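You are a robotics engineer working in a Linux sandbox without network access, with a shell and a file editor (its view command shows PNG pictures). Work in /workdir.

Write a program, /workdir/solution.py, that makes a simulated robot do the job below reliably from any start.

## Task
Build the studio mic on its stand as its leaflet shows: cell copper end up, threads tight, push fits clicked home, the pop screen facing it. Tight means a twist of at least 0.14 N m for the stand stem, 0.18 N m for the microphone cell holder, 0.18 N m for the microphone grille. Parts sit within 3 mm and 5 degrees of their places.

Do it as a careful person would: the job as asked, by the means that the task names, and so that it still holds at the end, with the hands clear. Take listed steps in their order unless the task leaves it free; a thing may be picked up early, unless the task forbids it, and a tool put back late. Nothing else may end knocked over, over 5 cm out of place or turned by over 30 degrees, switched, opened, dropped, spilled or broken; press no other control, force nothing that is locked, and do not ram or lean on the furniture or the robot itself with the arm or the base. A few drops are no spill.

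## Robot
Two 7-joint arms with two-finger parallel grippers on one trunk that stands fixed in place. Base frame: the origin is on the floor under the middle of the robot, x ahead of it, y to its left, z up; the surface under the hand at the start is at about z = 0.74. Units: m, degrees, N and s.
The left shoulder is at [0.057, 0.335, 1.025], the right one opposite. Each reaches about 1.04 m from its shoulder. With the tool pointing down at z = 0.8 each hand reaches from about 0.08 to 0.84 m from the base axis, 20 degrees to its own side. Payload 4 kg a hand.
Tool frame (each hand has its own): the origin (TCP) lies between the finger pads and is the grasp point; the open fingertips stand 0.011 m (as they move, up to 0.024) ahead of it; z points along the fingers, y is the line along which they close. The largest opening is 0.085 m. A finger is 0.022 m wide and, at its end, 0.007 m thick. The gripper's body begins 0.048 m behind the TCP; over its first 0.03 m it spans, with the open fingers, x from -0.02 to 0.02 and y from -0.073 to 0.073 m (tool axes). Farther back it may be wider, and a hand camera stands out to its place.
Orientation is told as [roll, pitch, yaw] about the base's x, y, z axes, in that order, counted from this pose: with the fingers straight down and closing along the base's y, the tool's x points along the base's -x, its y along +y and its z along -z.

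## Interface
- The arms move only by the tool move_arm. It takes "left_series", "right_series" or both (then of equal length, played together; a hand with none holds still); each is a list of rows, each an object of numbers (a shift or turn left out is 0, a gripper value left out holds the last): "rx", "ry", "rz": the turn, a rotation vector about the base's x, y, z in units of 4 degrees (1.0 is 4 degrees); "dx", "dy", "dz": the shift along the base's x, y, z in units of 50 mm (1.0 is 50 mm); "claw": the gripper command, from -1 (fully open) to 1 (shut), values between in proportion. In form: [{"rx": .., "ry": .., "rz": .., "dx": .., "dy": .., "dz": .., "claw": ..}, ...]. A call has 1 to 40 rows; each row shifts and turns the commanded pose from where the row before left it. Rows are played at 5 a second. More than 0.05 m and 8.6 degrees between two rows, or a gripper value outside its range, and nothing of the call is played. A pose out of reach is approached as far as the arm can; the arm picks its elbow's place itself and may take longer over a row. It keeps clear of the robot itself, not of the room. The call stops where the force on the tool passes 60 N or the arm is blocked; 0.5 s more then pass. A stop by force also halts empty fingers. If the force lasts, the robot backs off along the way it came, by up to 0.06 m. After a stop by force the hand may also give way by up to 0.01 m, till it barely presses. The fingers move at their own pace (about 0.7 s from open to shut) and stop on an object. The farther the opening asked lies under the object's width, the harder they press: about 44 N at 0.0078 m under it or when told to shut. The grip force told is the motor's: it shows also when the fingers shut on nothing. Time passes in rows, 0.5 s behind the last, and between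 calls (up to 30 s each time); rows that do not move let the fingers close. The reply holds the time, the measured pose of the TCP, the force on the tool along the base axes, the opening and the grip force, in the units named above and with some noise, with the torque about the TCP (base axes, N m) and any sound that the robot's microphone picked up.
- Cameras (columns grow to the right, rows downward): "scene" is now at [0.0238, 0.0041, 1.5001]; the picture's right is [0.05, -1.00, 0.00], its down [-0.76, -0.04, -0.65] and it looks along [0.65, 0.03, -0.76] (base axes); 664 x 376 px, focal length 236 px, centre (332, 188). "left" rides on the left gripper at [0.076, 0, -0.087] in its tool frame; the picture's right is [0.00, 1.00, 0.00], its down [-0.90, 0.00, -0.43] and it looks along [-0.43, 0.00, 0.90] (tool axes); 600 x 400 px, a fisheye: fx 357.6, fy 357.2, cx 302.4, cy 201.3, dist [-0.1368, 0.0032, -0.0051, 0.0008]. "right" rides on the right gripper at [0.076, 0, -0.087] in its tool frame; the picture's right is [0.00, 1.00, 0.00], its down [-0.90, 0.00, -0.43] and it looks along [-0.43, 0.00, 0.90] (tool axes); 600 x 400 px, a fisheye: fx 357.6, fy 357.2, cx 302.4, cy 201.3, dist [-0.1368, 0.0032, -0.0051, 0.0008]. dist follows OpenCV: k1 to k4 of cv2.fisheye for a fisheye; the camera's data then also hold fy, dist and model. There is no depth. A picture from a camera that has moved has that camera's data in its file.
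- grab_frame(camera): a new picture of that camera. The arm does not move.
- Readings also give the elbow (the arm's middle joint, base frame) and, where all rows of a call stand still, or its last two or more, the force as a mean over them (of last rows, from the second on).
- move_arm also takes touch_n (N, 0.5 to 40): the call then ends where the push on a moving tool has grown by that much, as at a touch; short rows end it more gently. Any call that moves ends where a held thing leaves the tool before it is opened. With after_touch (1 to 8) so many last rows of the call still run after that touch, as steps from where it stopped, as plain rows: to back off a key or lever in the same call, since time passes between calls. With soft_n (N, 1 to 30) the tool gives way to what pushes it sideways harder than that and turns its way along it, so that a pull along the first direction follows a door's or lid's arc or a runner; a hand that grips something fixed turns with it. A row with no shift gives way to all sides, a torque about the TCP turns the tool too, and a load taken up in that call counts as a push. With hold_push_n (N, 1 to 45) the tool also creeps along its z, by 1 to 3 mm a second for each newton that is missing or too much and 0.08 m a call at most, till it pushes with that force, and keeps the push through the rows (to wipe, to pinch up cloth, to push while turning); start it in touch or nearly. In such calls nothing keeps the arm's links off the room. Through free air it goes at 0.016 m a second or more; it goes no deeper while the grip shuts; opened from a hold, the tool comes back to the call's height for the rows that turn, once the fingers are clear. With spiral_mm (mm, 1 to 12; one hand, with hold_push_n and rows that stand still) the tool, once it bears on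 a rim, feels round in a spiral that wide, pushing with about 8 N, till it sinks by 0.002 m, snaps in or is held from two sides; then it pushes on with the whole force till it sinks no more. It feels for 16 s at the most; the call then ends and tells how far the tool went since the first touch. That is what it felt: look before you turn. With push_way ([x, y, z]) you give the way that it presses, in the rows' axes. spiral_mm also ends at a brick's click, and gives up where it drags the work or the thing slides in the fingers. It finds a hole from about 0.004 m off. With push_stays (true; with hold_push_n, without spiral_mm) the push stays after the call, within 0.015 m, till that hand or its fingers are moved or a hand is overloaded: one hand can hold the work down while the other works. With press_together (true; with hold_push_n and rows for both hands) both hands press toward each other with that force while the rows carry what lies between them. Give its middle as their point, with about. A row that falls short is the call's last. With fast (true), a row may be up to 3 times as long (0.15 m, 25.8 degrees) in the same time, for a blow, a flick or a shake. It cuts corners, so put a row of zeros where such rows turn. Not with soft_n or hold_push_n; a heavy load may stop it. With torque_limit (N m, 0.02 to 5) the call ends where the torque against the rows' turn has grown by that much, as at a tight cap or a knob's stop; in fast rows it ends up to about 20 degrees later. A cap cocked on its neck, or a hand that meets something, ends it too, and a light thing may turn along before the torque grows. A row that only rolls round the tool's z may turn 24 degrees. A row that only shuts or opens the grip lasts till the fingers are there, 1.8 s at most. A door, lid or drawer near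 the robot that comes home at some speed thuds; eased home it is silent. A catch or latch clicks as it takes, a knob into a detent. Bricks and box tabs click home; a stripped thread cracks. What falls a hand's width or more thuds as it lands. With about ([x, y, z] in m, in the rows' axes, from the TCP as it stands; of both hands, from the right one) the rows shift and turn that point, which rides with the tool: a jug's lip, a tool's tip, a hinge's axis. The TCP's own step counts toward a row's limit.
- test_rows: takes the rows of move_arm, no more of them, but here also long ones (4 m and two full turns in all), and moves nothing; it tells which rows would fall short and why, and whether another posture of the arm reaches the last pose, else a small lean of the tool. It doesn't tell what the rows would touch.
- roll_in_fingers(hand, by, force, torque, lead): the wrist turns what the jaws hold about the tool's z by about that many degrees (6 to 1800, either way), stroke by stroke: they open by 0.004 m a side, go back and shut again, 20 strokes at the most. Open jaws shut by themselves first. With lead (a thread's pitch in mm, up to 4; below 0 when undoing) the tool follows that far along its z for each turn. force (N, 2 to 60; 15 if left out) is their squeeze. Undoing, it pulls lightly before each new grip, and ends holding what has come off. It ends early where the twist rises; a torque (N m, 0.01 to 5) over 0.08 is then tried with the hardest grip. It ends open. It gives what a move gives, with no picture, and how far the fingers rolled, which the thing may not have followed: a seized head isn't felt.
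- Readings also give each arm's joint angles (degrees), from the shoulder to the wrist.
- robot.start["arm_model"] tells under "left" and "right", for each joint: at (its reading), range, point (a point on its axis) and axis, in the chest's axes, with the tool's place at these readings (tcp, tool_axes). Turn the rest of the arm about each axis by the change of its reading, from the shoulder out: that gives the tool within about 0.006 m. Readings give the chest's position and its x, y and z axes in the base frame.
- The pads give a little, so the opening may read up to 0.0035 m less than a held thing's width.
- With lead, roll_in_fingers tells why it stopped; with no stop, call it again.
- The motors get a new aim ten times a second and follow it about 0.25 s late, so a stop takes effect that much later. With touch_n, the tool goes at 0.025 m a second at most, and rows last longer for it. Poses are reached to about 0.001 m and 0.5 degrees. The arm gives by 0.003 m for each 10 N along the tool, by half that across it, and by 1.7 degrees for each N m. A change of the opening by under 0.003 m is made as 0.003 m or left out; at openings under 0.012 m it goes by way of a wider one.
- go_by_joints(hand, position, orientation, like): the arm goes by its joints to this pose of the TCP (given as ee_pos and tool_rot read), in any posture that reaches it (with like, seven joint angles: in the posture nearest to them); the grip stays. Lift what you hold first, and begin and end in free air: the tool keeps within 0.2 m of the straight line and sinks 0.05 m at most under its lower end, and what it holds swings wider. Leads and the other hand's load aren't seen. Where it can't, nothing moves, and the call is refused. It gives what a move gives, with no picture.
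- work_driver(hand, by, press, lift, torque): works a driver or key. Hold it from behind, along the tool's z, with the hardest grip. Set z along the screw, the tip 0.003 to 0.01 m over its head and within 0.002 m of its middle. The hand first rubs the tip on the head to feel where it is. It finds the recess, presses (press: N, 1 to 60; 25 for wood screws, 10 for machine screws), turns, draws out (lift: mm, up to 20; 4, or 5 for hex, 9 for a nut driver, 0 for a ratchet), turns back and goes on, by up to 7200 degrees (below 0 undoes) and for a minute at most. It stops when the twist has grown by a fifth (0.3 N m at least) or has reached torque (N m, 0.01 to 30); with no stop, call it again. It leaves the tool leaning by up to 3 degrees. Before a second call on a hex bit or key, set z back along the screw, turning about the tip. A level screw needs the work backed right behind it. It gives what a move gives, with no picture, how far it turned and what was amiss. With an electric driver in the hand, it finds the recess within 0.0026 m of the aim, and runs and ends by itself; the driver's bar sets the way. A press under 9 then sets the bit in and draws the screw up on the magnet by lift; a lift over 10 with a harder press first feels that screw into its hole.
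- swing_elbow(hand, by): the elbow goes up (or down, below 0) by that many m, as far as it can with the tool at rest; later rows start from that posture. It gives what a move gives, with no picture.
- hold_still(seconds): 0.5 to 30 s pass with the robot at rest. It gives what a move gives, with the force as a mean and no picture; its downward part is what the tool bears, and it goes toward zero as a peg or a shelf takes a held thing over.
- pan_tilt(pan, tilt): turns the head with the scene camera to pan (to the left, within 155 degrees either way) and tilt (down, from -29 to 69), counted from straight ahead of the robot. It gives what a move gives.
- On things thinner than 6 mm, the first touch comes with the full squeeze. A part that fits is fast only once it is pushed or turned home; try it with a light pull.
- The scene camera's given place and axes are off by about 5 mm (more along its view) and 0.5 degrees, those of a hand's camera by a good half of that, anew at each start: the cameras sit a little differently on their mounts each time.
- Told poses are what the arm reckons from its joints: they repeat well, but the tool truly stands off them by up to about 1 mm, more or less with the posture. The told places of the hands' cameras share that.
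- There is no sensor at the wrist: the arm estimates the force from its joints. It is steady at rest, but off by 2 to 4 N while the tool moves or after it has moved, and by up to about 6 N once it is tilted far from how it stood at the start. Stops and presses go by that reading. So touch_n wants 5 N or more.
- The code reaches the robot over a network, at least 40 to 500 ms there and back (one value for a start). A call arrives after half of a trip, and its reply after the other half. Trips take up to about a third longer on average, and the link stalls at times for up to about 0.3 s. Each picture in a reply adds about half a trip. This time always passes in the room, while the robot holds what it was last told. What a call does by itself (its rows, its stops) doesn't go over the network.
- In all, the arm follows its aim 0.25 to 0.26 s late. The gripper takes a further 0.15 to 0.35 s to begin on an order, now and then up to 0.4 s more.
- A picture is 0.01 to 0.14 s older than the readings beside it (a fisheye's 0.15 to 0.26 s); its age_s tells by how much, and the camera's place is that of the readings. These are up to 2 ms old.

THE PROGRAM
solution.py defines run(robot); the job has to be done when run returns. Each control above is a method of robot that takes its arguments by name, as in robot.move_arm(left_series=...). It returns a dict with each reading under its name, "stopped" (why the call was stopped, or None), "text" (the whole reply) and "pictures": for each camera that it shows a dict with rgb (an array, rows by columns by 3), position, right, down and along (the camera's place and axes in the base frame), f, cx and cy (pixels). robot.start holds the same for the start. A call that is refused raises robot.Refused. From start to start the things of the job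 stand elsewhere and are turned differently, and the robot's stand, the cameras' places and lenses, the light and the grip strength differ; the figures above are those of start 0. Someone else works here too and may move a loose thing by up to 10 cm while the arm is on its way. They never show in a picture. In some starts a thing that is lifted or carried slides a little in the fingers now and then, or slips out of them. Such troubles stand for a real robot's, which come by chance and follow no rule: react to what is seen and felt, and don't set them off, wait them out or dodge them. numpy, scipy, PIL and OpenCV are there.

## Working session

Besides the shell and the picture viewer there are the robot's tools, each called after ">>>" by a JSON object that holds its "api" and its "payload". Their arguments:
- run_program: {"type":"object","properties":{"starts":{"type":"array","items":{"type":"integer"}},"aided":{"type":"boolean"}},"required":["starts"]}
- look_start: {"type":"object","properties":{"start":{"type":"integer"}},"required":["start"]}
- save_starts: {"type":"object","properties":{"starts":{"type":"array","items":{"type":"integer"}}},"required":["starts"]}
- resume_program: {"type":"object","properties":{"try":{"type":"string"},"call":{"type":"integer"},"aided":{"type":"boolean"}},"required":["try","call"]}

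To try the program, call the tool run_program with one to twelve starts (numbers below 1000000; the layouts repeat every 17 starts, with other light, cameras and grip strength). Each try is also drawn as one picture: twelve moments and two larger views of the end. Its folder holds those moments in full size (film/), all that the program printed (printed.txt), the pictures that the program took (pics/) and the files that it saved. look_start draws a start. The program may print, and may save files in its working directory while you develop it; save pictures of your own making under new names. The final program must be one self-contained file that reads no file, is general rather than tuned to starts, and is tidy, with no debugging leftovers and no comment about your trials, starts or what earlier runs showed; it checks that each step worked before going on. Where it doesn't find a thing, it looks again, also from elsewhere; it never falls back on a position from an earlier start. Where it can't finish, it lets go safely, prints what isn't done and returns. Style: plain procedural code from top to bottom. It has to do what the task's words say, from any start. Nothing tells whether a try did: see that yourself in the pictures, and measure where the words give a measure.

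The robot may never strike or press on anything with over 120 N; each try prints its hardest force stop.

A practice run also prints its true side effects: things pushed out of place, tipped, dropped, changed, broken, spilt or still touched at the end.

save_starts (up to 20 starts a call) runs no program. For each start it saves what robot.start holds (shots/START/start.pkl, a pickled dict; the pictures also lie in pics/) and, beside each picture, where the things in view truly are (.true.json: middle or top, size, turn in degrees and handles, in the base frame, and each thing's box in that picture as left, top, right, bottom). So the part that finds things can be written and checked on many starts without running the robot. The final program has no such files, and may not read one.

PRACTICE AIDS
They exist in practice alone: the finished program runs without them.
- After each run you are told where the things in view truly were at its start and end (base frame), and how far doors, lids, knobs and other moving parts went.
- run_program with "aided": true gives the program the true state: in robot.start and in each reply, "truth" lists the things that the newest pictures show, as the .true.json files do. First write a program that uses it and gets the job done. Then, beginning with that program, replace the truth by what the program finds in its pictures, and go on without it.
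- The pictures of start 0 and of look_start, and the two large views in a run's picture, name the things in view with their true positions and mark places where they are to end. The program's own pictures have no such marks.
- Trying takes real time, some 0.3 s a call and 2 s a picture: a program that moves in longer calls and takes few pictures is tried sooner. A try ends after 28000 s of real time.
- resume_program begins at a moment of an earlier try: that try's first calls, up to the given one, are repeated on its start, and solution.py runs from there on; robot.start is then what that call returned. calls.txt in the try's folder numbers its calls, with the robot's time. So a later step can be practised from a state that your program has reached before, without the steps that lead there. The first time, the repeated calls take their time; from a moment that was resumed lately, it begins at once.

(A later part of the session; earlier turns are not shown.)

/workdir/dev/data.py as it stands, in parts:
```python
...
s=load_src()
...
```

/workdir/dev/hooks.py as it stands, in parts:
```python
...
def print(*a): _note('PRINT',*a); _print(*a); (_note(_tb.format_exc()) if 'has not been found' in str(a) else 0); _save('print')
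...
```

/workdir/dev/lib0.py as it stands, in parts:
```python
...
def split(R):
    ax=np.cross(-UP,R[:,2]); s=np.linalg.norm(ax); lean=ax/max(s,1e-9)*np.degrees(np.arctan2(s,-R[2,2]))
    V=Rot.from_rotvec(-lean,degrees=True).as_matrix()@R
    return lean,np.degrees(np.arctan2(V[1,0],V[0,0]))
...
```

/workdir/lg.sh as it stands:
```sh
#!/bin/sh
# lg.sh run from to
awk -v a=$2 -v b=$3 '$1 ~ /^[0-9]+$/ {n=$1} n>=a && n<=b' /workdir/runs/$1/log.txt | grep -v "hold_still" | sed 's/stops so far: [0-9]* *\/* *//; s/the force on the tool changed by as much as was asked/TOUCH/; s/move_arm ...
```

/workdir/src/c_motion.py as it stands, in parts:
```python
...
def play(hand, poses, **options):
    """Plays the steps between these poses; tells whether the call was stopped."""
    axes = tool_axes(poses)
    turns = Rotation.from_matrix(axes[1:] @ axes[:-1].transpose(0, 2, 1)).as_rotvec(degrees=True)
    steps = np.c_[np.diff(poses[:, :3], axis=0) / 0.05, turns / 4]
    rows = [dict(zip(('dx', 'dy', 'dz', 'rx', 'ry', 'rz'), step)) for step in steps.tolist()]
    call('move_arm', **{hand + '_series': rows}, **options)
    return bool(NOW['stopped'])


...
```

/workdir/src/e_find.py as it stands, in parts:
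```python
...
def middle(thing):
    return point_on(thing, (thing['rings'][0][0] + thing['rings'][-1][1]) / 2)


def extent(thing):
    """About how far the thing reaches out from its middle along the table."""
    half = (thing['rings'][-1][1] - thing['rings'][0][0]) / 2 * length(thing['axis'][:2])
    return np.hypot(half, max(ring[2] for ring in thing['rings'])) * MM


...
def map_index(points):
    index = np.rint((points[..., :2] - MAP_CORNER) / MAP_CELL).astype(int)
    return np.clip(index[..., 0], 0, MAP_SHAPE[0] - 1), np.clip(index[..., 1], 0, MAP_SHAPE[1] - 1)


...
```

```bash
cd /workdir && cat src/d_*.py src/e_*.py
```

```text
# ---------------------------------------------------------------- cameras

def camera_frame(view):
    """Where the camera truly is, and its axes."""
    mount = MOUNT[view['camera']]
    return view['position'] + view['axes'] @ mount[:3] * MM, view['axes'] @ turned(mount[3:])


def project(view, points):
    eye, axes = camera_frame(view)
    seen = (points - eye) @ axes
    angle = np.minimum(np.arctan2(length(seen[..., :2]), seen[..., 2]), 1.35)
    if view['distortion'] is None:
        radius = np.tan(angle)
    else:
        radius = angle * np.polyval([*view['distortion'][::-1], 1], angle ** 2)
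    return unit(seen[..., :2]) * radius[..., None] * view['focal'] + view['centre']


def pixel_index(view, pixels):
    """Rows and columns; what lies outside of the picture falls on its rim, which is never open."""
    rows, columns = view['open'].shape
    whole = (pixels + 0.5).astype(int)
    return np.clip(whole[..., 1], 0, rows - 1), np.clip(whole[..., 0], 0, columns - 1)


def in_view(view, points):
    return view['open'][pixel_index(view, project(view, points))]


def grid(*ranges):
    return np.stack(np.meshgrid(*ranges, indexing='ij'), axis=-1)


def box_points(box, spacing):
    return grid(*[np.linspace(a, b, int(abs(b - a) / spacing) + 2) for a, b in box]).reshape(-1, 3)


def open_pixels(view, shape, held):
    """The part of a picture that neither the lens's rim nor the camera's own hand, with what it holds, hides."""
    mask = np.zeros(shape, np.uint8)
    mask[3:-3, 3:-3] = 1
    hand = view['camera']
    if hand in SIDE:
        mask[length(grid(*map(np.arange, shape)) - view['centre'][::-1]) > 0.93 * view['focal'][0]] = 0
        pose = pose_now(hand)
        blocks = [box_points(box, 10 * MM) for box in hand_boxes(opening_now(hand))[:9]]
        for block in blocks + ([solid_points(held, 7)] if held else []):
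            pixels = project(view, pose[:3] + block @ tool_axes(pose).T)
            hull = cv2.convexHull(pixels.astype(np.int32))
            cv2.fillConvexPoly(mask, hull, 0)
            cv2.polylines(mask, [hull], True, 0, 5)
    return mask > 0


def ramp(value, zero, one):
    return np.clip((value - zero) / (one - zero), 0, 1)


def cue_maps(rgb):
    """For each of CUES, how much every pixel shows of it: edges in eight directions, then colours."""
    tone = np.log(rgb)
    red, blue, light = tone[..., 0] - tone[..., 1], tone[..., 2] - tone[..., 1], tone[..., 1]
    right, down = (cv2.Sobel(tone, -1, dx, 1 - dx, scale=1 / 8) for dx in (1, 0))
    power = (right ** 2 + down ** 2).sum(2) + 1e-9
    cosine, sine = (right ** 2 - down ** 2).sum(2) / power, 2 * (right * down).sum(2) / power
    steep = np.sqrt(power)
    edge = ramp(steep, 0.015, 0.06) * ramp(steep / cv2.dilate(steep, np.ones((3, 3))), 0.6, 0.9)
    maps = [cv2.dilate(edge * ramp(cosine * x + sine * y, 0.3, 0.85), np.ones((2, 2)))
            for x, y, _ in towards(np.arange(8) * 45).tolist()]
    grey = ramp(np.hypot(red + 0.04, 0.6 * (blue - 0.07)), 0.2, 0.1)
    plain = ramp(np.hypot(red + 0.02 * light, blue - 0.03 * light), 0.07, 0.03)
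    maps += [grey * ramp(2 * blue - light, 0.45, 0.8),
             grey * (1 - 0.8 * plain * ramp(abs(light), 0.35, 0.15)) * ramp(light, -1.3, -0.7),
             plain * ramp(abs(light + 0.3), 0.8, 0.6)]
    for colour, hue in HUES.items():
        x, y = (np.array(hue) / np.dot(hue, hue)).tolist()
        maps.append(ramp(abs(red * x + blue * y - 1), 0.6, 0.25) * ramp(abs(red * y - blue * x), 0.3, 0.1))
        if colour == 'gold':
            maps[-1] = np.maximum(maps[-1], 0.6 * ramp(light, 0.3, 0.45))
    return (np.array(maps) * 255).astype(np.uint8)


def make_view(camera, picture, held=None):
    """A picture with its camera's data and its colours as multiples of the table's."""
    axes = Rotation.from_matrix(np.array([picture[key] for key in ('right', 'down', 'along')]).T)
    view = {'camera': camera, 'position': np.array(picture['position']), 'axes': axes.as_matrix(),
            'focal': np.array([picture['f'], picture.get('fy', picture['f'])]),
            'centre': np.array([picture['cx'], picture['cy']]), 'distortion': picture.get('dist')}
    rgb = cv2.GaussianBlur(picture['rgb'].astype(np.float32), (0, 0), 0.7) + 8
    view['open'] = open_pixels(view, rgb.shape[:2], held)
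    table = box_points([(0.25, 0.78), (-0.33, 0.43), (TABLE, TABLE)], 10 * MM)
    table = table[in_view(view, table)]
    sample = rgb[pixel_index(view, project(view, table))] if len(table) > 200 else rgb[view['open']]
    view['rgb'] = rgb / np.median(sample, axis=0)
    view['cues'] = cue_maps(view['rgb']) * view['open']
    return view


# ---------------------------------------------------------------- the shapes of things

def make_thing(name, foot, axis=UP):
    return {'rings': RINGS[name], 'foot': np.array(foot, float), 'axis': np.array(axis, float)}


def thing_axes(thing):
    axis = thing['axis']
    across = unit(np.cross([0, 1, 0] if abs(axis[2]) > 0.7 else UP, axis))
    return np.array([across, np.cross(axis, across), axis]).T


def ring_hits(thing, eye, points, slack=0.0):
    """Where the rays from the eye (0) through the points (1) meet each ring, shrunk by slack (mm)."""
    axes = thing_axes(thing) / MM
    start, ray = (eye - thing['foot']) @ axes, (points - eye) @ axes + 1e-9
    speed = length(ray[:, :2]) ** 2
    nearest = -ray[:, :2] @ start[:2] / speed
    miss = start[:2] @ start[:2] - nearest ** 2 * speed
    low, high, radius, bore = np.array([ring[:4] for ring in thing['rings']]).T[..., None]
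    outer, inner = (np.sqrt(np.maximum(r ** 2 - miss, 0) / speed) for r in (radius - slack, (bore + slack) * (bore > 0)))
    faces = (np.array([low + slack / 2, high - slack / 2]) - start[2]) / ray[:, 2]
    enter, leave = np.maximum(faces.min(0), nearest - outer), np.minimum(faces.max(0), nearest + outer)
    enter = np.where(abs(enter - nearest) < inner, nearest + inner, enter)
    return np.where((enter < leave) & (enter > 0), enter, np.inf)


def hidden_by(thing, eye, points, slack=0.4):
    return ring_hits(thing, eye, points, slack).min(0) < 1


def colours_behind(thing, eye, points):
    hits = ring_hits(thing, eye, points)
    return np.where(np.isfinite(hits.min(0)), np.array([ring[4] for ring in thing['rings']])[hits.argmin(0)], '')


def outline(thing, view):
    """Points on the edges that the thing shows, their pixels, the way across each edge, and its worth."""
    axes, eye = thing_axes(thing), camera_frame(view)[0]
    local_eye = (eye - thing['foot']) @ axes / MM
    points, tangents = [], []
    for low, high, radius, bore, _ in thing['rings']:
        for height, r in ((low + BEVEL, radius - BEVEL), (high - BEVEL, radius - BEVEL), (low, abs(bore)), (high, bore)):
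            if r > 0:
                around = towards(np.linspace(0, 360, int(min(2 * r + 6, 96)), endpoint=False))
                points.append(around * r + UP * height)
                tangents.append(around[:, [1, 0, 2]] * [-1, 1, 0])
        if length(local_eye[:2]) > radius:
            heights = np.arange(low + 1.5, high - 1, 2.5)[:, None]
            for sign in (1, -1):
                angle = bearing(local_eye) + sign * np.degrees(np.arccos(radius / length(local_eye[:2])))
                points.append(towards(angle) * radius + UP * heights)
                tangents.append(UP + 0 * heights)
    points, tangents = thing['foot'] + np.vstack(points) @ axes.T * MM, np.vstack(tangents) @ axes.T
    across = np.cross(tangents, unit(eye - points))
    one, other = (colours_behind(thing, eye, points + unit(across) * step * MM) for step in (0.7, -0.7))
    worth = length(across) * np.where(one != other, 1, 0.35 * (one != 'dark'))
    shown = ~hidden_by(thing, eye, points) & (worth > 0.1)
    points, tangents = points[shown], tangents[shown]
    pixels = project(view, points)
    return points, pixels, unit(project(view, points + tangents * 1e-4) - pixels)[:, ::-1] * [1, -1], worth[shown]


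def skin(thing, view):
    """Points on the faces that the thing shows, their colours, and the area that each stands for."""
    axes, eye = thing_axes(thing), camera_frame(view)[0]
    around = towards(np.arange(0, 360, 30))
    points, normals, colours = [], [], []
    for low, high, radius, bore, colour in thing['rings']:
        for share in (0.27, 0.73):
            points.append(around * radius + UP * (low + share * (high - low)))
            normals.append(around * 2 * radius * (high - low))
            for height, sign, inner in ((low, -1, abs(bore)), (high, 1, max(bore, 0))):
                r = inner + share * (radius - inner)
                points.append(around * r + UP * height)
                normals.append(0 * around + UP * sign * 2 * r * (radius - inner))
        colours += [colour] * 6 * len(around)
    points = thing['foot'] + np.vstack(points) @ axes.T * MM
    areas = (np.vstack(normals) @ axes.T * unit(eye - points)).sum(1)
    shown = (areas > 0) & ~hidden_by(thing, eye, points)
    return points[shown], np.array(colours)[shown], areas[shown]


# ---------------------------------------------------------------- fitting shapes to edges

def nearest_edges(view, pixels, normals, reach):
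    """How far along each normal the picture has an edge, and how clear it is (0 to 1)."""
    steps = np.arange(-reach - 1, reach + 1.01, 0.5)
    line = (pixels[:, None] + normals[:, None] * steps[:, None]).astype(np.float32)
    profile = cv2.remap(view['rgb'], line, None, cv2.INTER_CUBIC, borderMode=cv2.BORDER_REPLICATE)
    slope = length(profile[:, 2:] - profile[:, :-2])
    peaks = slope[:, 1:-1] * (slope[:, 1:-1] >= slope[:, 2:]) * (slope[:, 1:-1] > slope[:, :-2])
    peaks /= np.sqrt(length(profile[:, 2:-2]))
    best = (np.minimum(peaks, 0.08 + 0.3 * peaks) * np.exp(-(steps[2:-2] / reach) ** 2)).argmax(1)
    each = np.arange(len(best))
    before, at, after = (slope[each, best + k] for k in range(3))
    between = 0.25 * (before - after) / np.minimum(before - 2 * at + after, -1e-6)
    return steps[best + 2] + np.clip(between, -0.5, 0.5), np.clip(peaks[each, best] / 0.08 - 0.3, 0, 1)


def edge_equations(thing, view, reach, others):
    """Linear equations in the thing's and the camera's shift (mm) and turn (degrees)."""
    points, pixels, normals, worth = outline(thing, view)
    eye, axes = camera_frame(view)
    shown = view['open'][pixel_index(view, pixels)]
    for other in others:
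        shown &= ~hidden_by(other, eye, points, -0.7)
    if shown.sum() < 6:
        return np.zeros((0, 12)), np.zeros(0), np.zeros(0)
    points, pixels, normals = points[shown], pixels[shown], normals[shown]
    slopes = ((project(view, points[:, None] + np.eye(3) * 1e-5) - pixels[:, None]) * normals[:, None]).sum(2)
    shift, turn = slopes * 100, np.radians(slopes * 1e5)
    rows = np.c_[shift, np.cross(points - thing['foot'], turn), -shift @ axes, np.cross(eye - points, turn) @ axes]
    offsets, clearness = nearest_edges(view, pixels, normals, reach)
    return rows, offsets, clearness * worth[shown]


def fit(things, views, play, reaches=(5, 3, 2, 1.5), calibrate=False, others=()):
    """Moves the things till their outlines lie on the edges in the views.

    play tells how far they may be off: along x, y, z in mm and about them in degrees. With
    calibrate, the cameras' mounts are fitted as well. others may hide the things.
    """
    cameras = list(MOUNT)
    slack = np.r_[np.tile(play, len(things)), np.tile(np.repeat([3, 0.3], 3), len(cameras))]
    moved = np.r_[np.zeros(6 * len(things)), *MOUNT.values()]
    free = slice(None if calibrate else 6 * len(things))
    for reach in reaches:
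        blocks = []
        for (number, thing), view in itertools.product(enumerate(things), views):
            rows, offsets, clearness = edge_equations(thing, view, reach, others)
            block = np.zeros((len(rows), len(things) + len(cameras), 6))
            block[:, number], block[:, len(things) + cameras.index(view['camera'])] = rows[:, :6], rows[:, 6:]
            blocks.append((block.reshape(len(rows), len(moved))[:, free], offsets, clearness))
        rows, offsets, clearness = map(np.concatenate, zip(*blocks))
        step = np.zeros(len(moved))
        for scale in (1, 0.5, 0.3, 0.3):
            weighted = rows.T * clearness / (1 + ((offsets - rows @ step[free]) / (scale * reach)) ** 2)
            step[free] = np.linalg.solve(weighted @ rows + np.diag(slack[free] ** -2.0),
                                         weighted @ offsets - (moved / slack ** 2)[free])
        moved += step
        for thing, change in zip(things, step.reshape(-1, 6)):
            thing.update(foot=thing['foot'] + change[:3] * MM, axis=turned(change[3:]) @ thing['axis'])
        MOUNT.update(zip(cameras, moved.reshape(-1, 6)[len(things):].copy()))


# ---------------------------------------------------------------- finding things

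def point_on(thing, height):
    """The point of a thing's axis that is so many mm from its foot."""
    return thing['foot'] + thing['axis'] * height * MM


def middle(thing):
    return point_on(thing, (thing['rings'][0][0] + thing['rings'][-1][1]) / 2)


def extent(thing):
    """About how far the thing reaches out from its middle along the table."""
    half = (thing['rings'][-1][1] - thing['rings'][0][0]) / 2 * length(thing['axis'][:2])
    return np.hypot(half, max(ring[2] for ring in thing['rings'])) * MM


def likeness(thing, views, shifts=np.zeros((1, 3))):
    """How well (0 to 1) edges and colours agree with the thing, at each of these shifts."""
    found, seen = np.zeros((2, 2, len(shifts)))
    for view in views:
        edges, _, normals, worth = outline(thing, view)
        faces, colours, areas = skin(thing, view)
        for colour in set(colours):
            areas[colours == colour] /= np.sqrt(areas[colours == colour].sum())
        groups = ((edges, np.rint(bearing(normals) / 22.5).astype(int) % 8, worth),
                  (faces, [CUES.index(colour) for colour in colours], areas))
        for group, (points, cues, weights) in enumerate(groups):
            pixels = project(view, points)
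            slopes = (project(view, points + np.eye(3)[:, None] * MM) - pixels) / MM
            rows, columns = pixel_index(view, pixels + np.tensordot(shifts, slopes, 1))
            weights = weights / max(weights.sum(), 1e-9)
            found[group] += view['cues'][cues, rows, columns] @ weights / 255
            seen[group] += view['open'][rows, columns] @ weights
    return np.sqrt((found / np.maximum(seen, 0.7)).prod(0))


def best_views(views, point, count):
    """The nearest of the views that show a point and its surroundings."""
    around = point + towards(np.arange(0, 360, 60)) * 20 * MM
    showing = [view for view in views if in_view(view, around).mean() > 0.6]
    if 'disc' in THINGS and point[2] < TABLE + 0.1:
        showing = [view for view in showing if hidden_by(THINGS['disc'], view['position'], around).mean() < 0.4]
    return sorted(showing, key=lambda view: length(view['position'] - point) / view['focal'][0])[:count]


def scan(thing, views, reach):
    """The thing at the place within reach (mm along x, y, z) where it agrees best, with that likeness."""
    shifts = grid(*[np.linspace(-side, side, 15 if side else 1) for side in reach]).reshape(-1, 3) * MM
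    scores = likeness(thing, views, shifts)
    return dict(thing, foot=thing['foot'] + shifts[scores.argmax()], likeness=scores.max())


def resting(name, site, slope, heading):
    """The thing at rest on the height of the site, its telltale ring over that site."""
    rise, run = np.sin(np.radians(slope)), np.cos(np.radians(slope))
    axis = towards(heading) * run + UP * rise
    lowest = min(height * rise - ring[2] * run for ring in RINGS[name] for height in ring[:2])
    telltale = np.mean([ring[:2] for ring in RINGS[name] if ring[4] == LOOKS[name][0]])
    return make_thing(name, site - (axis * FLAT * telltale + UP * lowest) * MM, axis)


def cue_share(views, points, cue):
    """How much of a cue the views that show these points see there."""
    indices = [pixel_index(view, project(view, points)) for view in views]
    found = sum(view['cues'][CUES.index(cue)][index] / 255 for view, index in zip(views, indices))
    return found / (sum(view['open'][index] for view, index in zip(views, indices)) + 0.1 * len(views))


def sites(name, views, near=None):
    """The places that show most of a thing's colour, with table round them and no other thing on them."""
    area = WORK_AREA if near is None else [(value - 0.15, value + 0.15) for value in near[:2]]
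    cells = grid(*[np.arange(a, b, 5 * MM) for a, b in area], [TABLE])[:, :, 0]
    colour = LOOKS[name][0]
    radius = max(ring[2] for ring in RINGS[name] if ring[4] == colour)
    layers = [cells + UP * height * MM for height in (6, 18, 30, 42)]
    strength = np.max([cv2.GaussianBlur(cue_share(views, layer, colour) * (1 - cue_share(views, layer, 'table')) ** 3,
                                        (0, 0), 1 if name == 'disc' else radius / 9) for layer in layers], axis=0)
    strength *= ramp(cv2.GaussianBlur(cue_share(views, cells, 'table'), (0, 0), 6 + radius / 10), -0.05, 0.7)
    if name == 'disc':
        strength *= cue_share(views, cells + UP * 180 * MM, colour) * (ROOM['heights'][map_index(cells)] > 0)
    if name != 'base':
        strength[ROOM['bulky'][map_index(cells)]] = 0
        strength[length(cells - THINGS['base']['foot']) < 68 * MM] *= 0.15 if colour in ('dark', 'metal') else 3
    for other in THINGS.keys() - {name, 'base', 'disc', 'screen' if name == 'disc' else None}:
        strength.flat[hidden_by(THINGS[other], middle(THINGS[other]) + UP, cells.reshape(-1, 3), -6)] = 0
    while strength.max() > 0.04:
        site = cells.reshape(-1, 3)[strength.argmax()]
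        strength[length(cells - site) < (radius + 14) * MM] = 0
        on_base = name != 'base' and length(site - THINGS['base']['foot']) < 58 * MM
        yield site + UP * MM * (144 if name == 'disc' else 18 * on_base)


def recognise(name, site, views):
    """The posture near a site in which the thing agrees best with the views."""
    views = best_views(views, site + UP * 20 * MM, 5)
    postures = []
    for slope in LOOKS[name][1]:
        headings = range(0, 360, 360 if abs(slope) == 90 else 12)
        rough = [scan(resting(name, site, slope, heading), views[:3], 14 * FLAT) for heading in headings]
        for thing in sorted(rough, key=lambda thing: -thing['likeness'])[:2]:
            if thing['likeness'] > 0.3:
                fit([thing], views, STANDING)
                sunk = name not in ('base', 'disc') and ROOM['bulky'][map_index(solid_points(thing, 4))].mean() > 0.15
                thing['likeness'] = 0 if sunk else likeness(thing, views)[0]
            postures.append(thing)
    return max(postures, key=lambda thing: thing['likeness'])


def find(name, views, near=None):
    """Looks for a thing in these views and notes its place; tells whether it is there."""
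    best = {'likeness': 0}
    for site in itertools.islice(sites(name, views, near), 12):
        best = max(best, recognise(name, site, views), key=lambda thing: thing['likeness'])
        if best['likeness'] > 0.72:
            break
    if best['likeness'] > SURE:
        THINGS[name] = best
    return best['likeness'] > SURE


def find_pin(views):
    """The base's pin for the pop screen, which is somewhere on a circle round the stud."""
    centre = point_on(THINGS['base'], PARTS['screen']['seat'])
    views = best_views(views, centre, 5)
    pins = [scan(make_thing('pin', centre + towards(angle) * PIN_CIRCLE), views, 2 * FLAT) for angle in range(0, 360, 4)]
    pin = max(pins, key=lambda thing: thing['likeness'])
    fit([pin], views, STANDING, (3, 2, 1.5))
    return pin


# ---------------------------------------------------------------- the map of what is in the way

def map_index(points):
    index = np.rint((points[..., :2] - MAP_CORNER) / MAP_CELL).astype(int)
    return np.clip(index[..., 0], 0, MAP_SHAPE[0] - 1), np.clip(index[..., 1], 0, MAP_SHAPE[1] - 1)


def map_cells():
    return grid(*[corner + np.arange(count) * MAP_CELL for corner, count in zip(MAP_CORNER, MAP_SHAPE)], [TABLE])[:, :, 0]


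def round_brush(radius):
    return cv2.getStructuringElement(cv2.MORPH_ELLIPSE, (2 * round(radius / MAP_CELL) + 1,) * 2)


def map_room(views):
    """Maps how high things may stand: all space is taken but that through which a camera sees bare table."""
    bare = []
    for view in views:
        table = cv2.medianBlur(view['cues'][CUES.index('table')], 5) // 128
        _, patches, sizes, _ = cv2.connectedComponentsWithStats(table)
        bare.append((table > 0) & (sizes[patches, cv2.CC_STAT_AREA] > 1500))
    cells = map_cells()[::2, ::2]
    heights, taken = np.zeros(cells.shape[:2], np.float32), np.ones(cells.shape[:2], bool)
    for height in np.arange(0, 0.3, 0.01):
        indices = [pixel_index(view, project(view, cells[taken] + UP * height)) for view in views]
        showing = sum(view['open'][index] for view, index in zip(views, indices))
        taken[taken] = sum(mask[index] for mask, index in zip(bare, indices)) < 1 + (showing > 3) * (height == 0)
        heights[taken] = height + 0.01
    heights[taken] = 1
    # The leaflets lean back, which cannot be seen against the table.
    rows = np.arange(len(cells))[:, None]
    last_bare = np.maximum.accumulate(np.where(heights == 0, rows, -1))
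    paper = (cv2.blur(cue_share(views, cells, 'metal'), (15, 15)) > 0.15) & (last_bare >= 0)
    paper &= cv2.dilate(cv2.erode(heights, np.ones((11, 23))), np.ones((15, 25))) > 0
    heights[paper] = np.minimum((rows - last_bare) * 2 * MAP_CELL * 2.6, np.minimum(heights, 0.28))[paper]
    heights = cv2.dilate(heights.repeat(2, 0).repeat(2, 1), np.ones((2, 2)), anchor=(0, 0))
    walled = (np.median(heights[40:180], axis=0) > 0.5) & (map_cells()[0, :, 1] > 0.35)
    ROOM['wall'] = map_cells()[0, walled, 1].min(initial=0.7)
    ROOM.update(heights=heights, bulky=cv2.dilate(cv2.erode(heights, round_brush(0.033)), round_brush(0.036)) > 0)


def unmap(thing):
    """Takes a part off the room's map, since it will not stay where it is."""
    around = length((map_cells() - middle(thing))[..., :2]) < extent(thing) + 10 * MM
    ROOM['heights'][around & ((thing is THINGS['base']) | ~ROOM['bulky'])] = 0
    ROOM['bulky'][around & (thing is THINGS['base'])] = False


def solid_points(thing, spacing):
    blocks = []
    for low, high, radius, _, _ in thing['rings']:
        block = box_points([(-radius, radius), (-radius, radius), (low, high)], spacing)
        block[:, :2] *= radius / np.maximum(length(block[:, :2]), radius)[:, None]
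        blocks.append(block)
    return thing['foot'] + np.vstack(blocks) @ thing_axes(thing).T * MM


def obstacles(without=()):
    """For each of MARGINS: the heights that a hand has to stay above, and the points of the slender pop screen."""
    heights, slender = ROOM['heights'].copy(), np.zeros((0, 3))
    for name in THINGS.keys() - set(without):
        if name in ('screen', 'disc'):
            slender = np.vstack([slender, solid_points(THINGS[name], 12)])
        else:
            points = solid_points(THINGS[name], 2)
            np.maximum.at(heights, map_index(points), points[:, 2] - TABLE)
    grown = [cv2.dilate(heights, round_brush(margin)) for margin in MARGINS]
    return [dict(heights=TABLE + heights + margin * (heights > 0.02), slender=slender, margin=margin)
            for heights, margin in zip(grown, MARGINS)]
```

```bash
cd /workdir && cut -c1-140 runs/038_start51/notes.txt | head -40; echo; cut -c1-140 runs/038_start56/notes.txt | tail -14
```

```text
60 89 survey missing []
60 89 STEP base
60 89 take base left [0.0, -0.0, -20.0] c1.8
69 120  confirm base True 0.88 [1.7,0.7,-0.0] tilt0.0 yaw-88
88 142  confirm base True 0.90 [1.8,0.7,-0.0] tilt0.0 yaw-90
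88 142 STEP stem
88 142 take stem left [-39.0, -22.0, 119.0] c3.9
101 162  confirm stem True 0.86 [1.0,0.2,0.0] tilt90.0
123 191 PRINT stem: the left hand fell short of its aim
145 221 PRINT stem: the right hand has no free way
159 241  hold stem False 0.77 [-15.0,-0.1,33.6] [0.1,-0.1,-5.3] tilt1.0
163 246  hold stem True 0.76 [-14.9,-0.0,33.6] [-0.0,0.1,-5.5] tilt1.0
168 256 put (np.True_,) 0.7347
182 274 PRINT stem: the right hand has no free way
191 285 PRINT stem: the right hand has no free way
198 293 PRINT the right hand has no free way
198 293 PRINT not done: stem, spacer, damper, holder, cell, sleeve, preamp, capsule, ring, liner, grille, screen

571 1183 top ring -1.4 
572 1184 STEP liner
572 1184 take liner right [0.0, -0.0, 50.0] c1.8
577 1194  confirm liner True 0.96 [-0.6,-0.2,0.5] tilt0.0
597 1223 PRINT liner: the liner is not to be seen in the fingers
644 1287 survey missing ['liner']
644 1287 PRINT liner: the liner is not to be seen in the fingers
694 1362 survey missing ['liner']
694 1362 PRINT liner: the liner is not to be seen in the fingers
746 1440 survey missing ['liner']
746 1440 PRINT liner: the liner is not to be seen in the fingers
798 1515 survey missing ['liner']
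798 1515 PRINT the liner is not to be seen in the fingers
798 1515 PRINT not done: liner, grille, screen
```

```bash
cd /workdir && ./lg.sh 038_start51 114 146 230; echo; ./lg.sh 038_start56 577 592 170
```

```text
114 180.0 left=4 p[0.5682,-0.0449,0.9363] r[0.3,-45.0,-60.2] q[172,-40,134,106,8,6,-149] ey0.35 F[2.7,-1.7,-1.9] Mz-0.4 w0.0258
115 181.7 swing_elbow hand=left by=0.1 p[0.5683,-0.0451,0.9365] r[0.3,-45.1,-60.1] q[174,-39,136,106,-7,6,-134] ey0.34 F[2.0,-1.8,-1.8] Mz-0.34 w0.0258 | left OOR: row 1
116 183.6 left=5 p[0.5638,-0.0456,0.9362] r[14.5,-30.7,-86.5] q[176,-41,130,96,32,27,-152] ey0.34 F[1.5,-0.6,-1.9] Mz-0.01 w0.0258
117 184.5 swing_elbow hand=left by=0.1 p[0.5634,-0.0456,0.9361] r[14.5,-30.7,-86.5] q[176,-41,130,96,32,27,-152] ey0.34 F[1.8,-0.1,-1.4] Mz-0.06 w0.0258 | left OOR: row 1
118 186.2 left=5 p[0.5582,-0.0463,0.9368] r[16.3,-15.8,-107.0] q[175,-52,111,85,52,54,-145] ey0.34 F[1.2,-0.9,-1.3] Mz-0.18 w0.0258
119 187.1 swing_elbow hand=left by=0.1 p[0.5577,-0.0457,0.936] r[16.3,-15.8,-107.0] q[175,-52,112,85,52,54,-145] ey0.34 F[0.6,-0.1,-0.3] Mz-0.14 w0.0258 | left OOR: row 1
120 188.4 left=5 p[0.5564,-0.0453,0.9363] r[15.4,-11.6,-113.6] q[175,-64,93,82,69,72,-145] ey0.35 F[0.7,-1.0,-0.3] Mz-0.05 w0.0258 | left OOR: row 3 (row 3: joint 1 at its end (1 is at the shoulder); short by 0.001 m and 5.0 degre
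121 189.4 swing_elbow hand=left by=0.1 p[0.5565,-0.0453,0.9368] r[15.5,-11.6,-113.6] q[175,-63,94,82,68,72,-145] ey0.35 F[0.9,-1.5,-0.9] Mz-0.13 w0.0258 | left OOR: row 1
122 190.2 left=7 p[0.5574,-0.0451,0.9374] r[15.5,-11.7,-113.6] q[175,-63,94,81,68,72,-145] ey0.35 F[1.2,-1.0,-1.6] Mz-0.21 w0.0258 | left OOR: row 1 (row 1: joint 1 at its end (1 is at the shoulder); short by 0.002 m and 6.0 degre
123 191.1 swing_elbow hand=left by=0.1 p[0.5573,-0.0451,0.9374] r[15.5,-11.6,-113.6] q[175,-63,94,81,68,72,-145] ey0.35 F[1.2,-1.0,-1.6] Mz-0.2 w0.0258 | left OOR: row 1
# PRINT stem: the left hand fell short of its aim
124 192.0 right=1 p[0.3303,-0.4402,1.0803] r[-0.2,-0.2,-159.7] q[6,-3,27,103,2,80,41] ey-0.34 F[-1.2,0.2,-0.7] Mz-0.12 w0.0853
125 193.6 left=3 p[0.5584,-0.0437,0.937] r[15.5,-11.6,-113.6] q[175,-63,94,81,68,72,-144] ey0.35 F[0.2,-0.6,-1.9] Mz-0.08 w0.0258 | left OOR: row 1 (row 1: joint 1 at its end (1 is at the shoulder); short by 0.007 m and 5.0 degree
126 194.5 swing_elbow hand=left by=0.1 p[0.5582,-0.0438,0.9367] r[15.5,-11.6,-113.6] q[175,-63,94,81,68,72,-144] ey0.35 F[0.4,-0.6,-1.8] Mz-0.09 w0.0258 | left OOR: row 1
127 195.3 left=4 p[0.5582,-0.0439,0.9366] r[15.6,-10.9,-113.6] q[176,-63,94,81,68,72,-145] ey0.35 F[0.1,-1.2,-1.3] Mz-0.09 w0.0258 | left OOR: row 1 (row 1: joint 1 at its end (1 is at the shoulder); short by 0.007 m and 5.0 degre
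128 196.3 swing_elbow hand=left by=0.1 p[0.5583,-0.044,0.9363] r[15.6,-10.9,-113.6] q[176,-63,94,81,68,72,-145] ey0.35 F[0.1,-1.1,-1.4] Mz-0.1 w0.0258 | left OOR: row 1
129 197.1 left=6 p[0.559,-0.0431,0.9362] r[15.6,-11.0,-113.6] q[175,-63,94,81,68,72,-144] ey0.35 F[1.2,-0.5,-1.8] Mz-0.1 w0.0258 | left OOR: row 1 (row 1: joint 1 at its end (1 is at the shoulder); short by 0.007 m and 5.0 degrees
130 198.0 swing_elbow hand=left by=0.1 p[0.559,-0.0431,0.9362] r[15.6,-10.9,-113.6] q[175,-63,94,81,68,72,-144] ey0.35 F[1.2,-0.5,-1.8] Mz-0.1 w0.0258 | left OOR: row 1
131 198.8 left=11 p[0.5598,-0.0429,0.9358] r[16.0,-10.6,-113.7] q[175,-63,95,82,69,72,-145] ey0.35 F[1.3,-0.4,-1.5] Mz-0.13 w0.0258 | left OOR: row 1 (row 1: joint 1 at its end (1 is at the shoulder); short by 0.008 m and 6.0 degr
132 199.8 swing_elbow hand=left by=0.1 p[0.5598,-0.0429,0.936] r[16.0,-10.7,-113.7] q[175,-63,95,82,69,72,-145] ey0.35 F[1.4,-0.4,-1.5] Mz-0.12 w0.0258 | left OOR: row 1
133 201.7 left=6 p[0.4829,0.0754,0.9841] r[12.6,0.4,-148.2] q[160,-58,81,96,62,83,-112] ey0.44 F[1.2,-1.2,-1.3] Mz-0.19 w0.0258
134 203.3 swing_elbow hand=left by=0.1 p[0.4828,0.0751,0.9842] r[12.7,0.4,-148.1] q[160,-41,101,96,43,66,-97] ey0.41 F[0.6,-1.1,-1.7] Mz-0.05 w0.0258
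135 205.3 left=6 p[0.4068,0.1933,1.0319] r[5.0,3.9,176.1] q[136,-41,76,104,41,82,-62] ey0.51 F[-0.1,-2.3,-1.6] Mz-0.09 w0.0258
136 208.1 swing_elbow hand=left by=0.1 p[0.4069,0.1928,1.0324] r[5.0,3.9,176.2] q[148,-9,126,104,4,66,-19] ey0.35 F[0.0,-1.4,-1.3] Mz-0.02 w0.0258
137 210.2 left=6 p[0.3297,0.3096,1.0798] r[0.4,-0.2,139.7] q[130,10,139,106,-6,81,50] ey0.26 F[0.6,-1.8,-1.8] Mz-0.17 w0.0258
138 211.1 swing_elbow hand=left by=0.1 p[0.33,0.3094,1.0797] r[0.4,-0.1,139.7] q[130,10,139,106,-6,81,50] ey0.26 F[0.6,-1.7,-1.9] Mz-0.16 w0.0258 | left OOR: row 1
139 213.8 right=6 p[0.3939,-0.2535,1.0552] r[-0.4,0.0,-125.0] q[21,5,10,99,-1,76,44] ey-0.32 F[-1.2,0.5,-1.7] Mz0.0 w0.0853
140 215.6 right=6 p[0.4588,-0.0628,1.0294] r[-0.1,-0.1,-90.1] q[34,24,0,78,0,78,56] ey-0.24 F[-0.9,0.7,-0.2] Mz0.07 w0.0853
142  grab_frame camera=right
143 219.6 right=6 p[0.63,-0.1421,1.0293] r[0.1,0.1,-79.7] q[18,43,-1,46,1,91,82] ey-0.25 F[-0.8,0.2,0.3] Mz0.11 w0.0853
145  grab_frame camera=right
# PRINT stem: the right hand has no free way
146 221.9 left=1 p[0.3298,0.3106,1.0794] r[-0.3,-0.2,140.3] q[130,10,139,107,-6,81,50] ey0.26 F[0.9,-2.0,-1.2] Mz0.14 w0.0258

577  grab_frame camera=right
#  confirm liner True 0.96 [-0.6,-0.2,0.5] tilt0.0
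578 1196.8 right=6 p[0.4901,-0.0493,0.8586] r[0.3,0.1,-84.7] q[26,39,-12,88,9,54,55] ey-0.22 F[-1.7,0.9,0.4] Mz0.04 w0.0504
579 1198.6 right=6 p[0.4899,-0.0494,0.8603] r[-0.2,0.0,-39.8] q[19,41,-24,87,19,56,92] ey-0.25 F[-1.5,-0.1,0.7] Mz0.07 w0.0504
580 1199.9 swing_elbow hand=right by=0.1 p[0.4904,-0.0491,0.8599] r[-0.2,0.0,-40.0] q[25,39,-13,87,10,55,99] ey-0.22 F[-1.8,0.1,-0.1] Mz0.02 w0.0504 | right OOR: row 1
581 1203.8 right=16 touch_n=10 p[0.49,-0.0493,0.7792] r[-0.3,0.0,-40.0] q[26,46,-12,91,12,44,97] ey-0.20 F[-1.1,0.8,1.3] Mz0.32 w0.0504
582 1204.7 right=1 p[0.4902,-0.0492,0.7797] r[0.1,-0.4,-40.0] q[26,46,-12,92,13,43,96] ey-0.20 F[-1.9,1.3,1.3] Mz0.16 w0.0504
583 1206.0 right=1 p[0.4904,-0.0492,0.78] r[0.5,-0.1,-40.0] q[26,46,-12,92,12,43,97] ey-0.20 F[-3.0,0.8,1.1] Mz0.07 w0.0312
584 1207.3 right=1 p[0.4904,-0.0492,0.78] r[0.5,-0.1,-40.0] q[26,46,-12,92,12,43,97] ey-0.20 F[-3.0,0.9,1.0] Mz0.06 w0.0504
585 1209.1 right=6 p[0.4909,-0.0487,0.779] r[0.1,0.1,-85.3] q[33,46,1,92,-1,43,62] ey-0.17 F[-1.7,1.2,0.8] Mz0.07 w0.0504
586 1211.0 right=6 p[0.4897,-0.0499,0.7794] r[0.0,0.2,-129.9] q[40,46,12,92,-12,43,27] ey-0.14 F[-1.5,0.9,1.3] Mz0.06 w0.0504
587 1211.9 right=1 p[0.491,-0.0483,0.7785] r[0.0,0.2,-129.7] q[40,46,12,92,-12,43,27] ey-0.14 F[-1.9,0.6,-0.1] Mz0.16 w0.0504
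588 1212.8 right=1 p[0.4898,-0.05,0.7796] r[0.0,0.2,-129.7] q[40,46,12,92,-12,43,27] ey-0.14 F[-2.0,0.3,0.1] Mz0.06 w0.0504
589 1213.7 right=1 p[0.4898,-0.0499,0.7796] r[0.0,0.2,-129.7] q[40,46,12,92,-12,43,27] ey-0.14 F[-1.9,0.1,0.1] Mz0.05 w0.0504
590 1214.6 right=1 p[0.4906,-0.0492,0.7786] r[0.0,0.2,-129.7] q[40,46,12,92,-12,43,27] ey-0.14 F[-2.8,0.4,0.8] Mz-0.11 w0.0504
591 1215.8 right=1 p[0.4905,-0.0492,0.7786] r[0.0,0.2,-129.7] q[40,46,12,92,-12,43,27] ey-0.14 F[-2.8,0.4,0.9] Mz-0.13 w0.0312
592 1217.3 right=3 p[0.4905,-0.049,0.8595] r[0.0,0.2,-129.7] q[42,38,14,89,-11,54,26] ey-0.16 F[-2.8,1.2,-0.2] Mz-0.05 w0.0312
```

```bash
cd /workdir && grep -E "left" runs/038_start51/log.txt | grep -E "^[0-9]+ " | awk '$1<=114' | sed -E 's/^([0-9]+) [0-9.]* ([a-z_]+).* p(\[[^]]*\]).* q(\[[^]]*\]) (ey[0-9.-]*).*/\1 \2 \3 \4 \5/' | grep -v grab | sed 's/move_arm //' | awk 'NR<=42' ; python3 - <<'E'
import pickle,glob
d=pickle.load(open(sorted(glob.glob('/workdir/shots/*/start.pkl'))[0],'rb'))
m=d['arm_model']['left']; print(m.keys() if isinstance(m,dict) else type(m))
for j in (m['joints'] if isinstance(m,dict) and 'joints' in m else []): print(j)
E
```

```text
5 [0.3998,0.2899,1.0896] [116,-22,85,96,23,86,154] ey0.46
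6 swing_elbow [0.3998,0.2901,1.0897] [119,-9,106,96,9,82,172] ey0.37
7 [0.3827,0.2954,1.0875] [108,-1,104,99,1,81,145] ey0.33
8 [0.3649,0.2997,1.0844] [104,9,112,102,-9,82,123] ey0.26
9 swing_elbow [0.3651,0.2997,1.0847] [129,3,130,101,-3,81,115] ey0.30
10 [0.348,0.3051,1.0826] [131,6,136,104,-4,81,82] ey0.28
11 [0.3296,0.3098,1.0804] [125,11,136,107,-8,82,53] ey0.25
12 swing_elbow [0.3297,0.3101,1.0803] [152,7,157,106,-3,80,46] ey0.29
36 [0.3944,0.1859,1.0552] [156,-11,126,97,9,76,34] ey0.35
37 [0.4599,0.0595,1.03] [176,-37,113,79,34,85,29] ey0.34
38 swing_elbow [0.46,0.0598,1.0303] [176,-37,113,79,34,85,29] ey0.34
41 [0.6366,0.1405,1.0301] [175,-62,90,45,69,109,55] ey0.35
42 swing_elbow [0.6364,0.1403,1.0306] [175,-60,96,45,64,107,56] ey0.35
45 [0.6684,0.2091,1.0294] [164,-56,100,55,61,96,16] ey0.41
46 swing_elbow [0.6682,0.2084,1.0304] [173,-43,140,54,29,83,30] ey0.35
47 [0.6998,0.2805,1.0283] [164,-41,139,61,31,72,-10] ey0.39
48 swing_elbow [0.6998,0.2801,1.0291] [167,-39,147,61,24,70,-7] ey0.37
51 [0.6599,0.2094,1.0297] [171,-43,136,57,32,83,-57] ey0.36
52 swing_elbow [0.6594,0.2099,1.0299] [174,-41,143,57,27,81,-54] ey0.34
53 [0.6202,0.1406,1.0307] [175,-50,117,51,44,97,-110] ey0.34
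54 swing_elbow [0.6202,0.1406,1.0305] [175,-51,117,51,44,97,-110] ey0.34
57 [0.4699,0.2699,1.0293] [141,-27,112,92,25,78,-141] ey0.44
58 swing_elbow [0.4702,0.2705,1.0298] [170,-16,161,92,5,73,-120] ey0.33
61 [0.4702,0.2705,1.0295] [170,-16,161,92,5,73,-120] ey0.33
62 [0.501,0.2149,0.9732] [161,-30,133,91,22,69,-100] ey0.38
63 swing_elbow [0.5007,0.215,0.9737] [165,-28,140,91,18,68,-96] ey0.36
64 [0.5318,0.1593,0.9183] [168,-41,129,87,33,68,-68] ey0.37
65 swing_elbow [0.5315,0.1596,0.9187] [174,-37,142,87,24,64,-60] ey0.34
66 [0.5631,0.1045,0.8624] [176,-52,128,81,42,67,-32] ey0.34
67 swing_elbow [0.563,0.1049,0.8626] [176,-52,128,81,42,67,-32] ey0.34
70 [0.5628,0.105,0.8634] [176,-52,128,81,42,67,-32] ey0.34
71 swing_elbow [0.5628,0.105,0.8634] [176,-52,128,81,42,67,-32] ey0.34
72 [0.5623,0.1044,0.7828] [175,-60,128,84,51,61,-38] ey0.34
73 [0.5635,0.1045,0.7829] [176,-60,128,84,51,61,-39] ey0.34
74 swing_elbow [0.563,0.1049,0.7832] [176,-60,128,84,51,61,-39] ey0.34
75 [0.563,0.1049,0.7832] [176,-60,128,84,51,61,-39] ey0.34
76 swing_elbow [0.5631,0.1049,0.7832] [176,-60,128,84,51,61,-39] ey0.34
77 [0.5631,0.1049,0.7832] [176,-60,128,84,51,61,-39] ey0.34
78 swing_elbow [0.5631,0.1049,0.7832] [176,-60,128,84,51,61,-39] ey0.34
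79 [0.5631,0.1049,0.7832] [176,-60,128,84,51,61,-39] ey0.34
80 swing_elbow [0.5631,0.1049,0.7832] [176,-60,128,84,51,61,-39] ey0.34
81 [0.562,0.1047,0.7825] [176,-60,128,84,51,61,-39] ey0.34
dict_keys(['at', 'range', 'point', 'axis', 'slides', 'tcp', 'tool_axes'])
```

```bash
cd /workdir && python3 - <<'E'
import pickle,glob,numpy as np
fs=sorted(glob.glob('/workdir/shots/*/start.pkl'),key=lambda f:int(f.split('/')[-2]))
for f in fs:
    d=pickle.load(open(f,'rb'))
    print(f.split('/')[-2],np.round(d['left_ee_pos'][:2],2).tolist(),np.round(d['left_joint angles']).astype(int).tolist(),np.round(d['right_ee_pos'][:2],2).tolist(),np.round(d['right_joint angles']).astype(int).tolist())
for h in ('left','right'): print(np.round(d['arm_model'][h]['range']).tolist())
E
for r in runs/03[5-8]*; do echo $r $(grep -E "^[0-9]+ .*left" $r/log.txt | grep -v grab| head -8 | sed -E 's/.* q\[([-0-9]*,[-0-9]*,[-0-9]*),.*/\1/' | tr '\n' ' '); done
```

```text
0 [0.44, 0.32] [-29, 12, -37, 89, 7, 82, 171] [0.38, -0.01] [45, 18, 0, 77, 0, 84, 135]
1 [0.4, 0.23] [-12, 7, -32, 89, 4, 85, 160] [0.36, -0.11] [25, 8, -13, 80, 2, 92, 142]
2 [0.4, 0.22] [-1, 8, -22, 84, 3, 89, 159] [0.44, -0.12] [11, 20, -27, 74, 9, 89, 143]
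3 [0.42, 0.2] [-1, 10, -27, 76, 5, 94, 155] [0.45, -0.1] [8, 23, -33, 81, 12, 80, 139]
4 [0.43, 0.17] [-4, 16, -37, 85, 10, 82, 146] [0.5, -0.22] [-17, 27, -50, 80, 20, 82, 148]
5 [0.42, 0.2] [0, 11, -26, 85, 5, 86, 154] [0.45, -0.12] [9, 20, -31, 71, 10, 91, 142]
6 [0.47, 0.39] [38, 23, 67, 89, -21, 82, -149] [0.45, -0.11] [12, 21, -26, 78, 9, 83, 142]
7 [0.46, 0.28] [-24, 18, -42, 87, 13, 79, 161] [0.45, -0.09] [17, 22, -22, 78, 8, 82, 142]
8 [0.48, 0.26] [-24, 23, -52, 82, 18, 84, 153] [0.41, -0.21] [-35, 22, -79, 84, 22, 91, 138]
9 [0.44, 0.37] [42, 14, 65, 79, -13, 95, -159] [0.37, -0.07] [37, 12, -4, 74, 1, 94, 140]
10 [0.45, 0.3] [58, 22, 80, 85, -21, 90, -160] [0.43, -0.17] [-3, 14, -36, 75, 8, 94, 149]
11 [0.41, 0.21] [-1, 9, -23, 88, 3, 84, 158] [0.44, -0.13] [4, 19, -34, 79, 10, 85, 143]
12 [0.47, 0.26] [-8, 16, -23, 81, 6, 84, 165] [0.44, -0.14] [4, 18, -32, 78, 9, 86, 145]
13 [0.49, 0.23] [-22, 29, -58, 80, 24, 85, 145] [0.44, -0.12] [12, 19, -25, 72, 8, 91, 144]
14 [0.42, 0.19] [-14, 14, -46, 84, 10, 86, 149] [0.49, -0.24] [-20, 25, -51, 80, 20, 84, 150]
15 [0.4, 0.23] [-39, 20, -80, 82, 20, 94, 142] [0.5, -0.22] [-22, 29, -59, 79, 25, 85, 144]
16 [0.43, 0.17] [-20, 23, -64, 85, 21, 84, 136] [0.42, -0.19] [-11, 14, -43, 78, 9, 92, 149]
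17 [0.5, 0.46] [7, 22, 36, 81, -13, 81, -152] [0.37, -0.05] [36, 15, -8, 80, 2, 85, 136]
18 [0.46, 0.29] [-7, 14, -16, 88, 4, 78, 170] [0.37, -0.07] [37, 12, -4, 76, 1, 92, 140]
19 [0.45, 0.31] [57, 19, 77, 84, -18, 91, -161] [0.44, -0.14] [-1, 20, -39, 84, 12, 80, 142]
32 [0.41, 0.21] [10, 8, -10, 80, 1, 92, 160] [0.43, -0.16] [-1, 16, -34, 86, 9, 80, 147]
34 [0.43, 0.33] [-56, 31, -87, 92, 31, 86, 147] [0.45, -0.1] [18, 21, -20, 68, 7, 93, 143]
1000 [0.43, 0.16] [-1, 17, -35, 83, 10, 83, 146] [0.44, -0.13] [1, 21, -39, 83, 14, 80, 140]
1001 [0.39, 0.24] [0, 4, -17, 89, 1, 87, 164] [0.43, -0.16] [-5, 18, -42, 81, 12, 86, 144]
50003 [0.46, 0.29] [-11, 14, -23, 84, 6, 83, 168] [0.45, -0.1] [10, 23, -31, 80, 12, 80, 139]
[[-175.0, 175.0], [-126.0, 126.0], [-175.0, 175.0], [2.0, 145.0], [-175.0, 175.0], [-117.0, 117.0], [-175.0, 175.0]]
[[-175.0, 175.0], [-126.0, 126.0], [-175.0, 175.0], [2.0, 145.0], [-175.0, 175.0], [-117.0, 117.0], [-175.0, 175.0]]
runs/035_start26 57,5,56 55,2,51 54,-1,48 61,-5,52 61,-5,52 64,-8,52 64,-8,52 76,-15,57
runs/035_start42 -53,14,-74 -47,11,-63 -47,4,-55 -48,-1,-50 -55,-7,-50 -25,18,-64 -22,16,-58 3,35,-56
runs/036_start26 57,5,56 55,2,51 54,-1,48 60,-4,52 66,-9,54 75,-15,56 64,-11,50 65,10,50
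runs/036_start42 -53,15,-74 -47,11,-63 -47,4,-56 -48,-2,-50 -54,-7,-51 -25,18,-63 -22,16,-59 3,35,-56
runs/037_start26 26,48,-12 19,38,-12 13,34,-10 13,34,-10 14,43,-8 14,43,-8 14,43,-8 14,34,-9
runs/038_start51 116,-22,85 119,-9,106 108,-1,104 104,9,112 129,3,130 131,6,136 125,11,136 152,7,157
runs/038_start56 -30,7,-41 -29,2,-36 -29,-2,-33 -32,-6,-32 -16,14,-49 6,9,-20 18,27,-25 10,47,-23
runs/038_start62 -1,4,-8 0,1,-6 -1,-2,-6 -4,-5,-7 8,9,-18 20,27,-23 11,46,-22 6,40,-12
runs/038_start66 4,4,-3 4,1,-2 4,-2,-1 1,-6,-2 12,9,-13 22,26,-19 12,46,-18 8,40,-9
```

```bash
cd /workdir && cat dev/data.py | head -30; cat > /tmp/a.py <<'E'
import sys,glob,pickle; sys.path.insert(0,'dev')
from data import s
import numpy as np, cv2
ims=[]
for r in ('038_start51','038_start56','038_start62','038_start66'):
    T,M,R,H,B,N=pickle.load(open(sorted(glob.glob(f'runs/{r}/state_base*'))[0],'rb'))
    h=R['heights']; im=cv2.applyColorMap((np.clip(h/0.35,0,1)*255).astype(np.uint8),cv2.COLORMAP_JET)
    for x,y,_,_ in s.VIEWPOINTS:
        for sd in(1,-1):
            i,j=s.map_index(np.array([x,y*sd])); cv2.circle(im,(int(j),int(i)),4,(255,255,255),-1)
    for n,t in T.items():
        i,j=s.map_index(s.middle(t)); cv2.circle(im,(int(j),int(i)),int(s.extent(t)/.0025) if n!='screen' else 3,(0,255,0),1)
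    ims.append(im[::-1,::-1])
cv2.imwrite('v/a.png',np.vstack([np.hstack(ims[:2]),np.hstack(ims[2:])]))
E
python3 /tmp/a.py
```

```text
import sys,pickle,glob,types,os,cv2,numpy as np
np.set_printoptions(precision=2,suppress=True,linewidth=200)
def load_src():
    m=types.ModuleType('s')
    for f in sorted(glob.glob('/workdir/src/*.py')): exec(compile(open(f).read(),f,'exec'),m.__dict__)
    return m
s=load_src()
SHORT={'preamplifier':'preamp'}
def records(d):
    f=open(d+'/all.pkl','rb')
    while True:
        try: yield pickle.load(f)
        except EOFError: return
def tthing(n,t):
    c=np.array(t['centre']); L=t['size'][2]
    if t['tilt']<45: return s.make_thing(n,np.r_[c[:2],t['foot_top_z'][0]])
    if t['tilt']>135: return s.make_thing(n,np.r_[c[:2],t['foot_top_z'][1]],-s.UP)
    a=s.towards(t['yaw']+(90 if n=='sleeve' else 0)); return s.make_thing(n,c-a*L/2,a)
def tthings(T):
    o={n:tthing(n,t) for n,t in T.items() if n in s.RINGS}
    if 'base' in o: o['pin']=s.make_thing('pin',o['base']['foot']+s.towards(T['base']['yaw']-90)*.046+[0,0,.018])
    if 'screen' in o: o['disc']=s.make_thing('disc',o['screen']['foot']+[0,0,.168],s.towards(T['screen']['yaw']+90))
    return o
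def addtruth(T,r):
    for x in r.get('truth') or []: n=x['name'].split()[-1]; T[SHORT.get(n,n)]=x
def frames(d,upto=10**9):
    """(number, camera, picture, readings, truth)"""
    now={}; T={}
    if os.path.exists(d+'/start.pkl'):
        r=pickle.load(open(d+'/start.pkl','rb')); now.update(r); addtruth(T,r)
```

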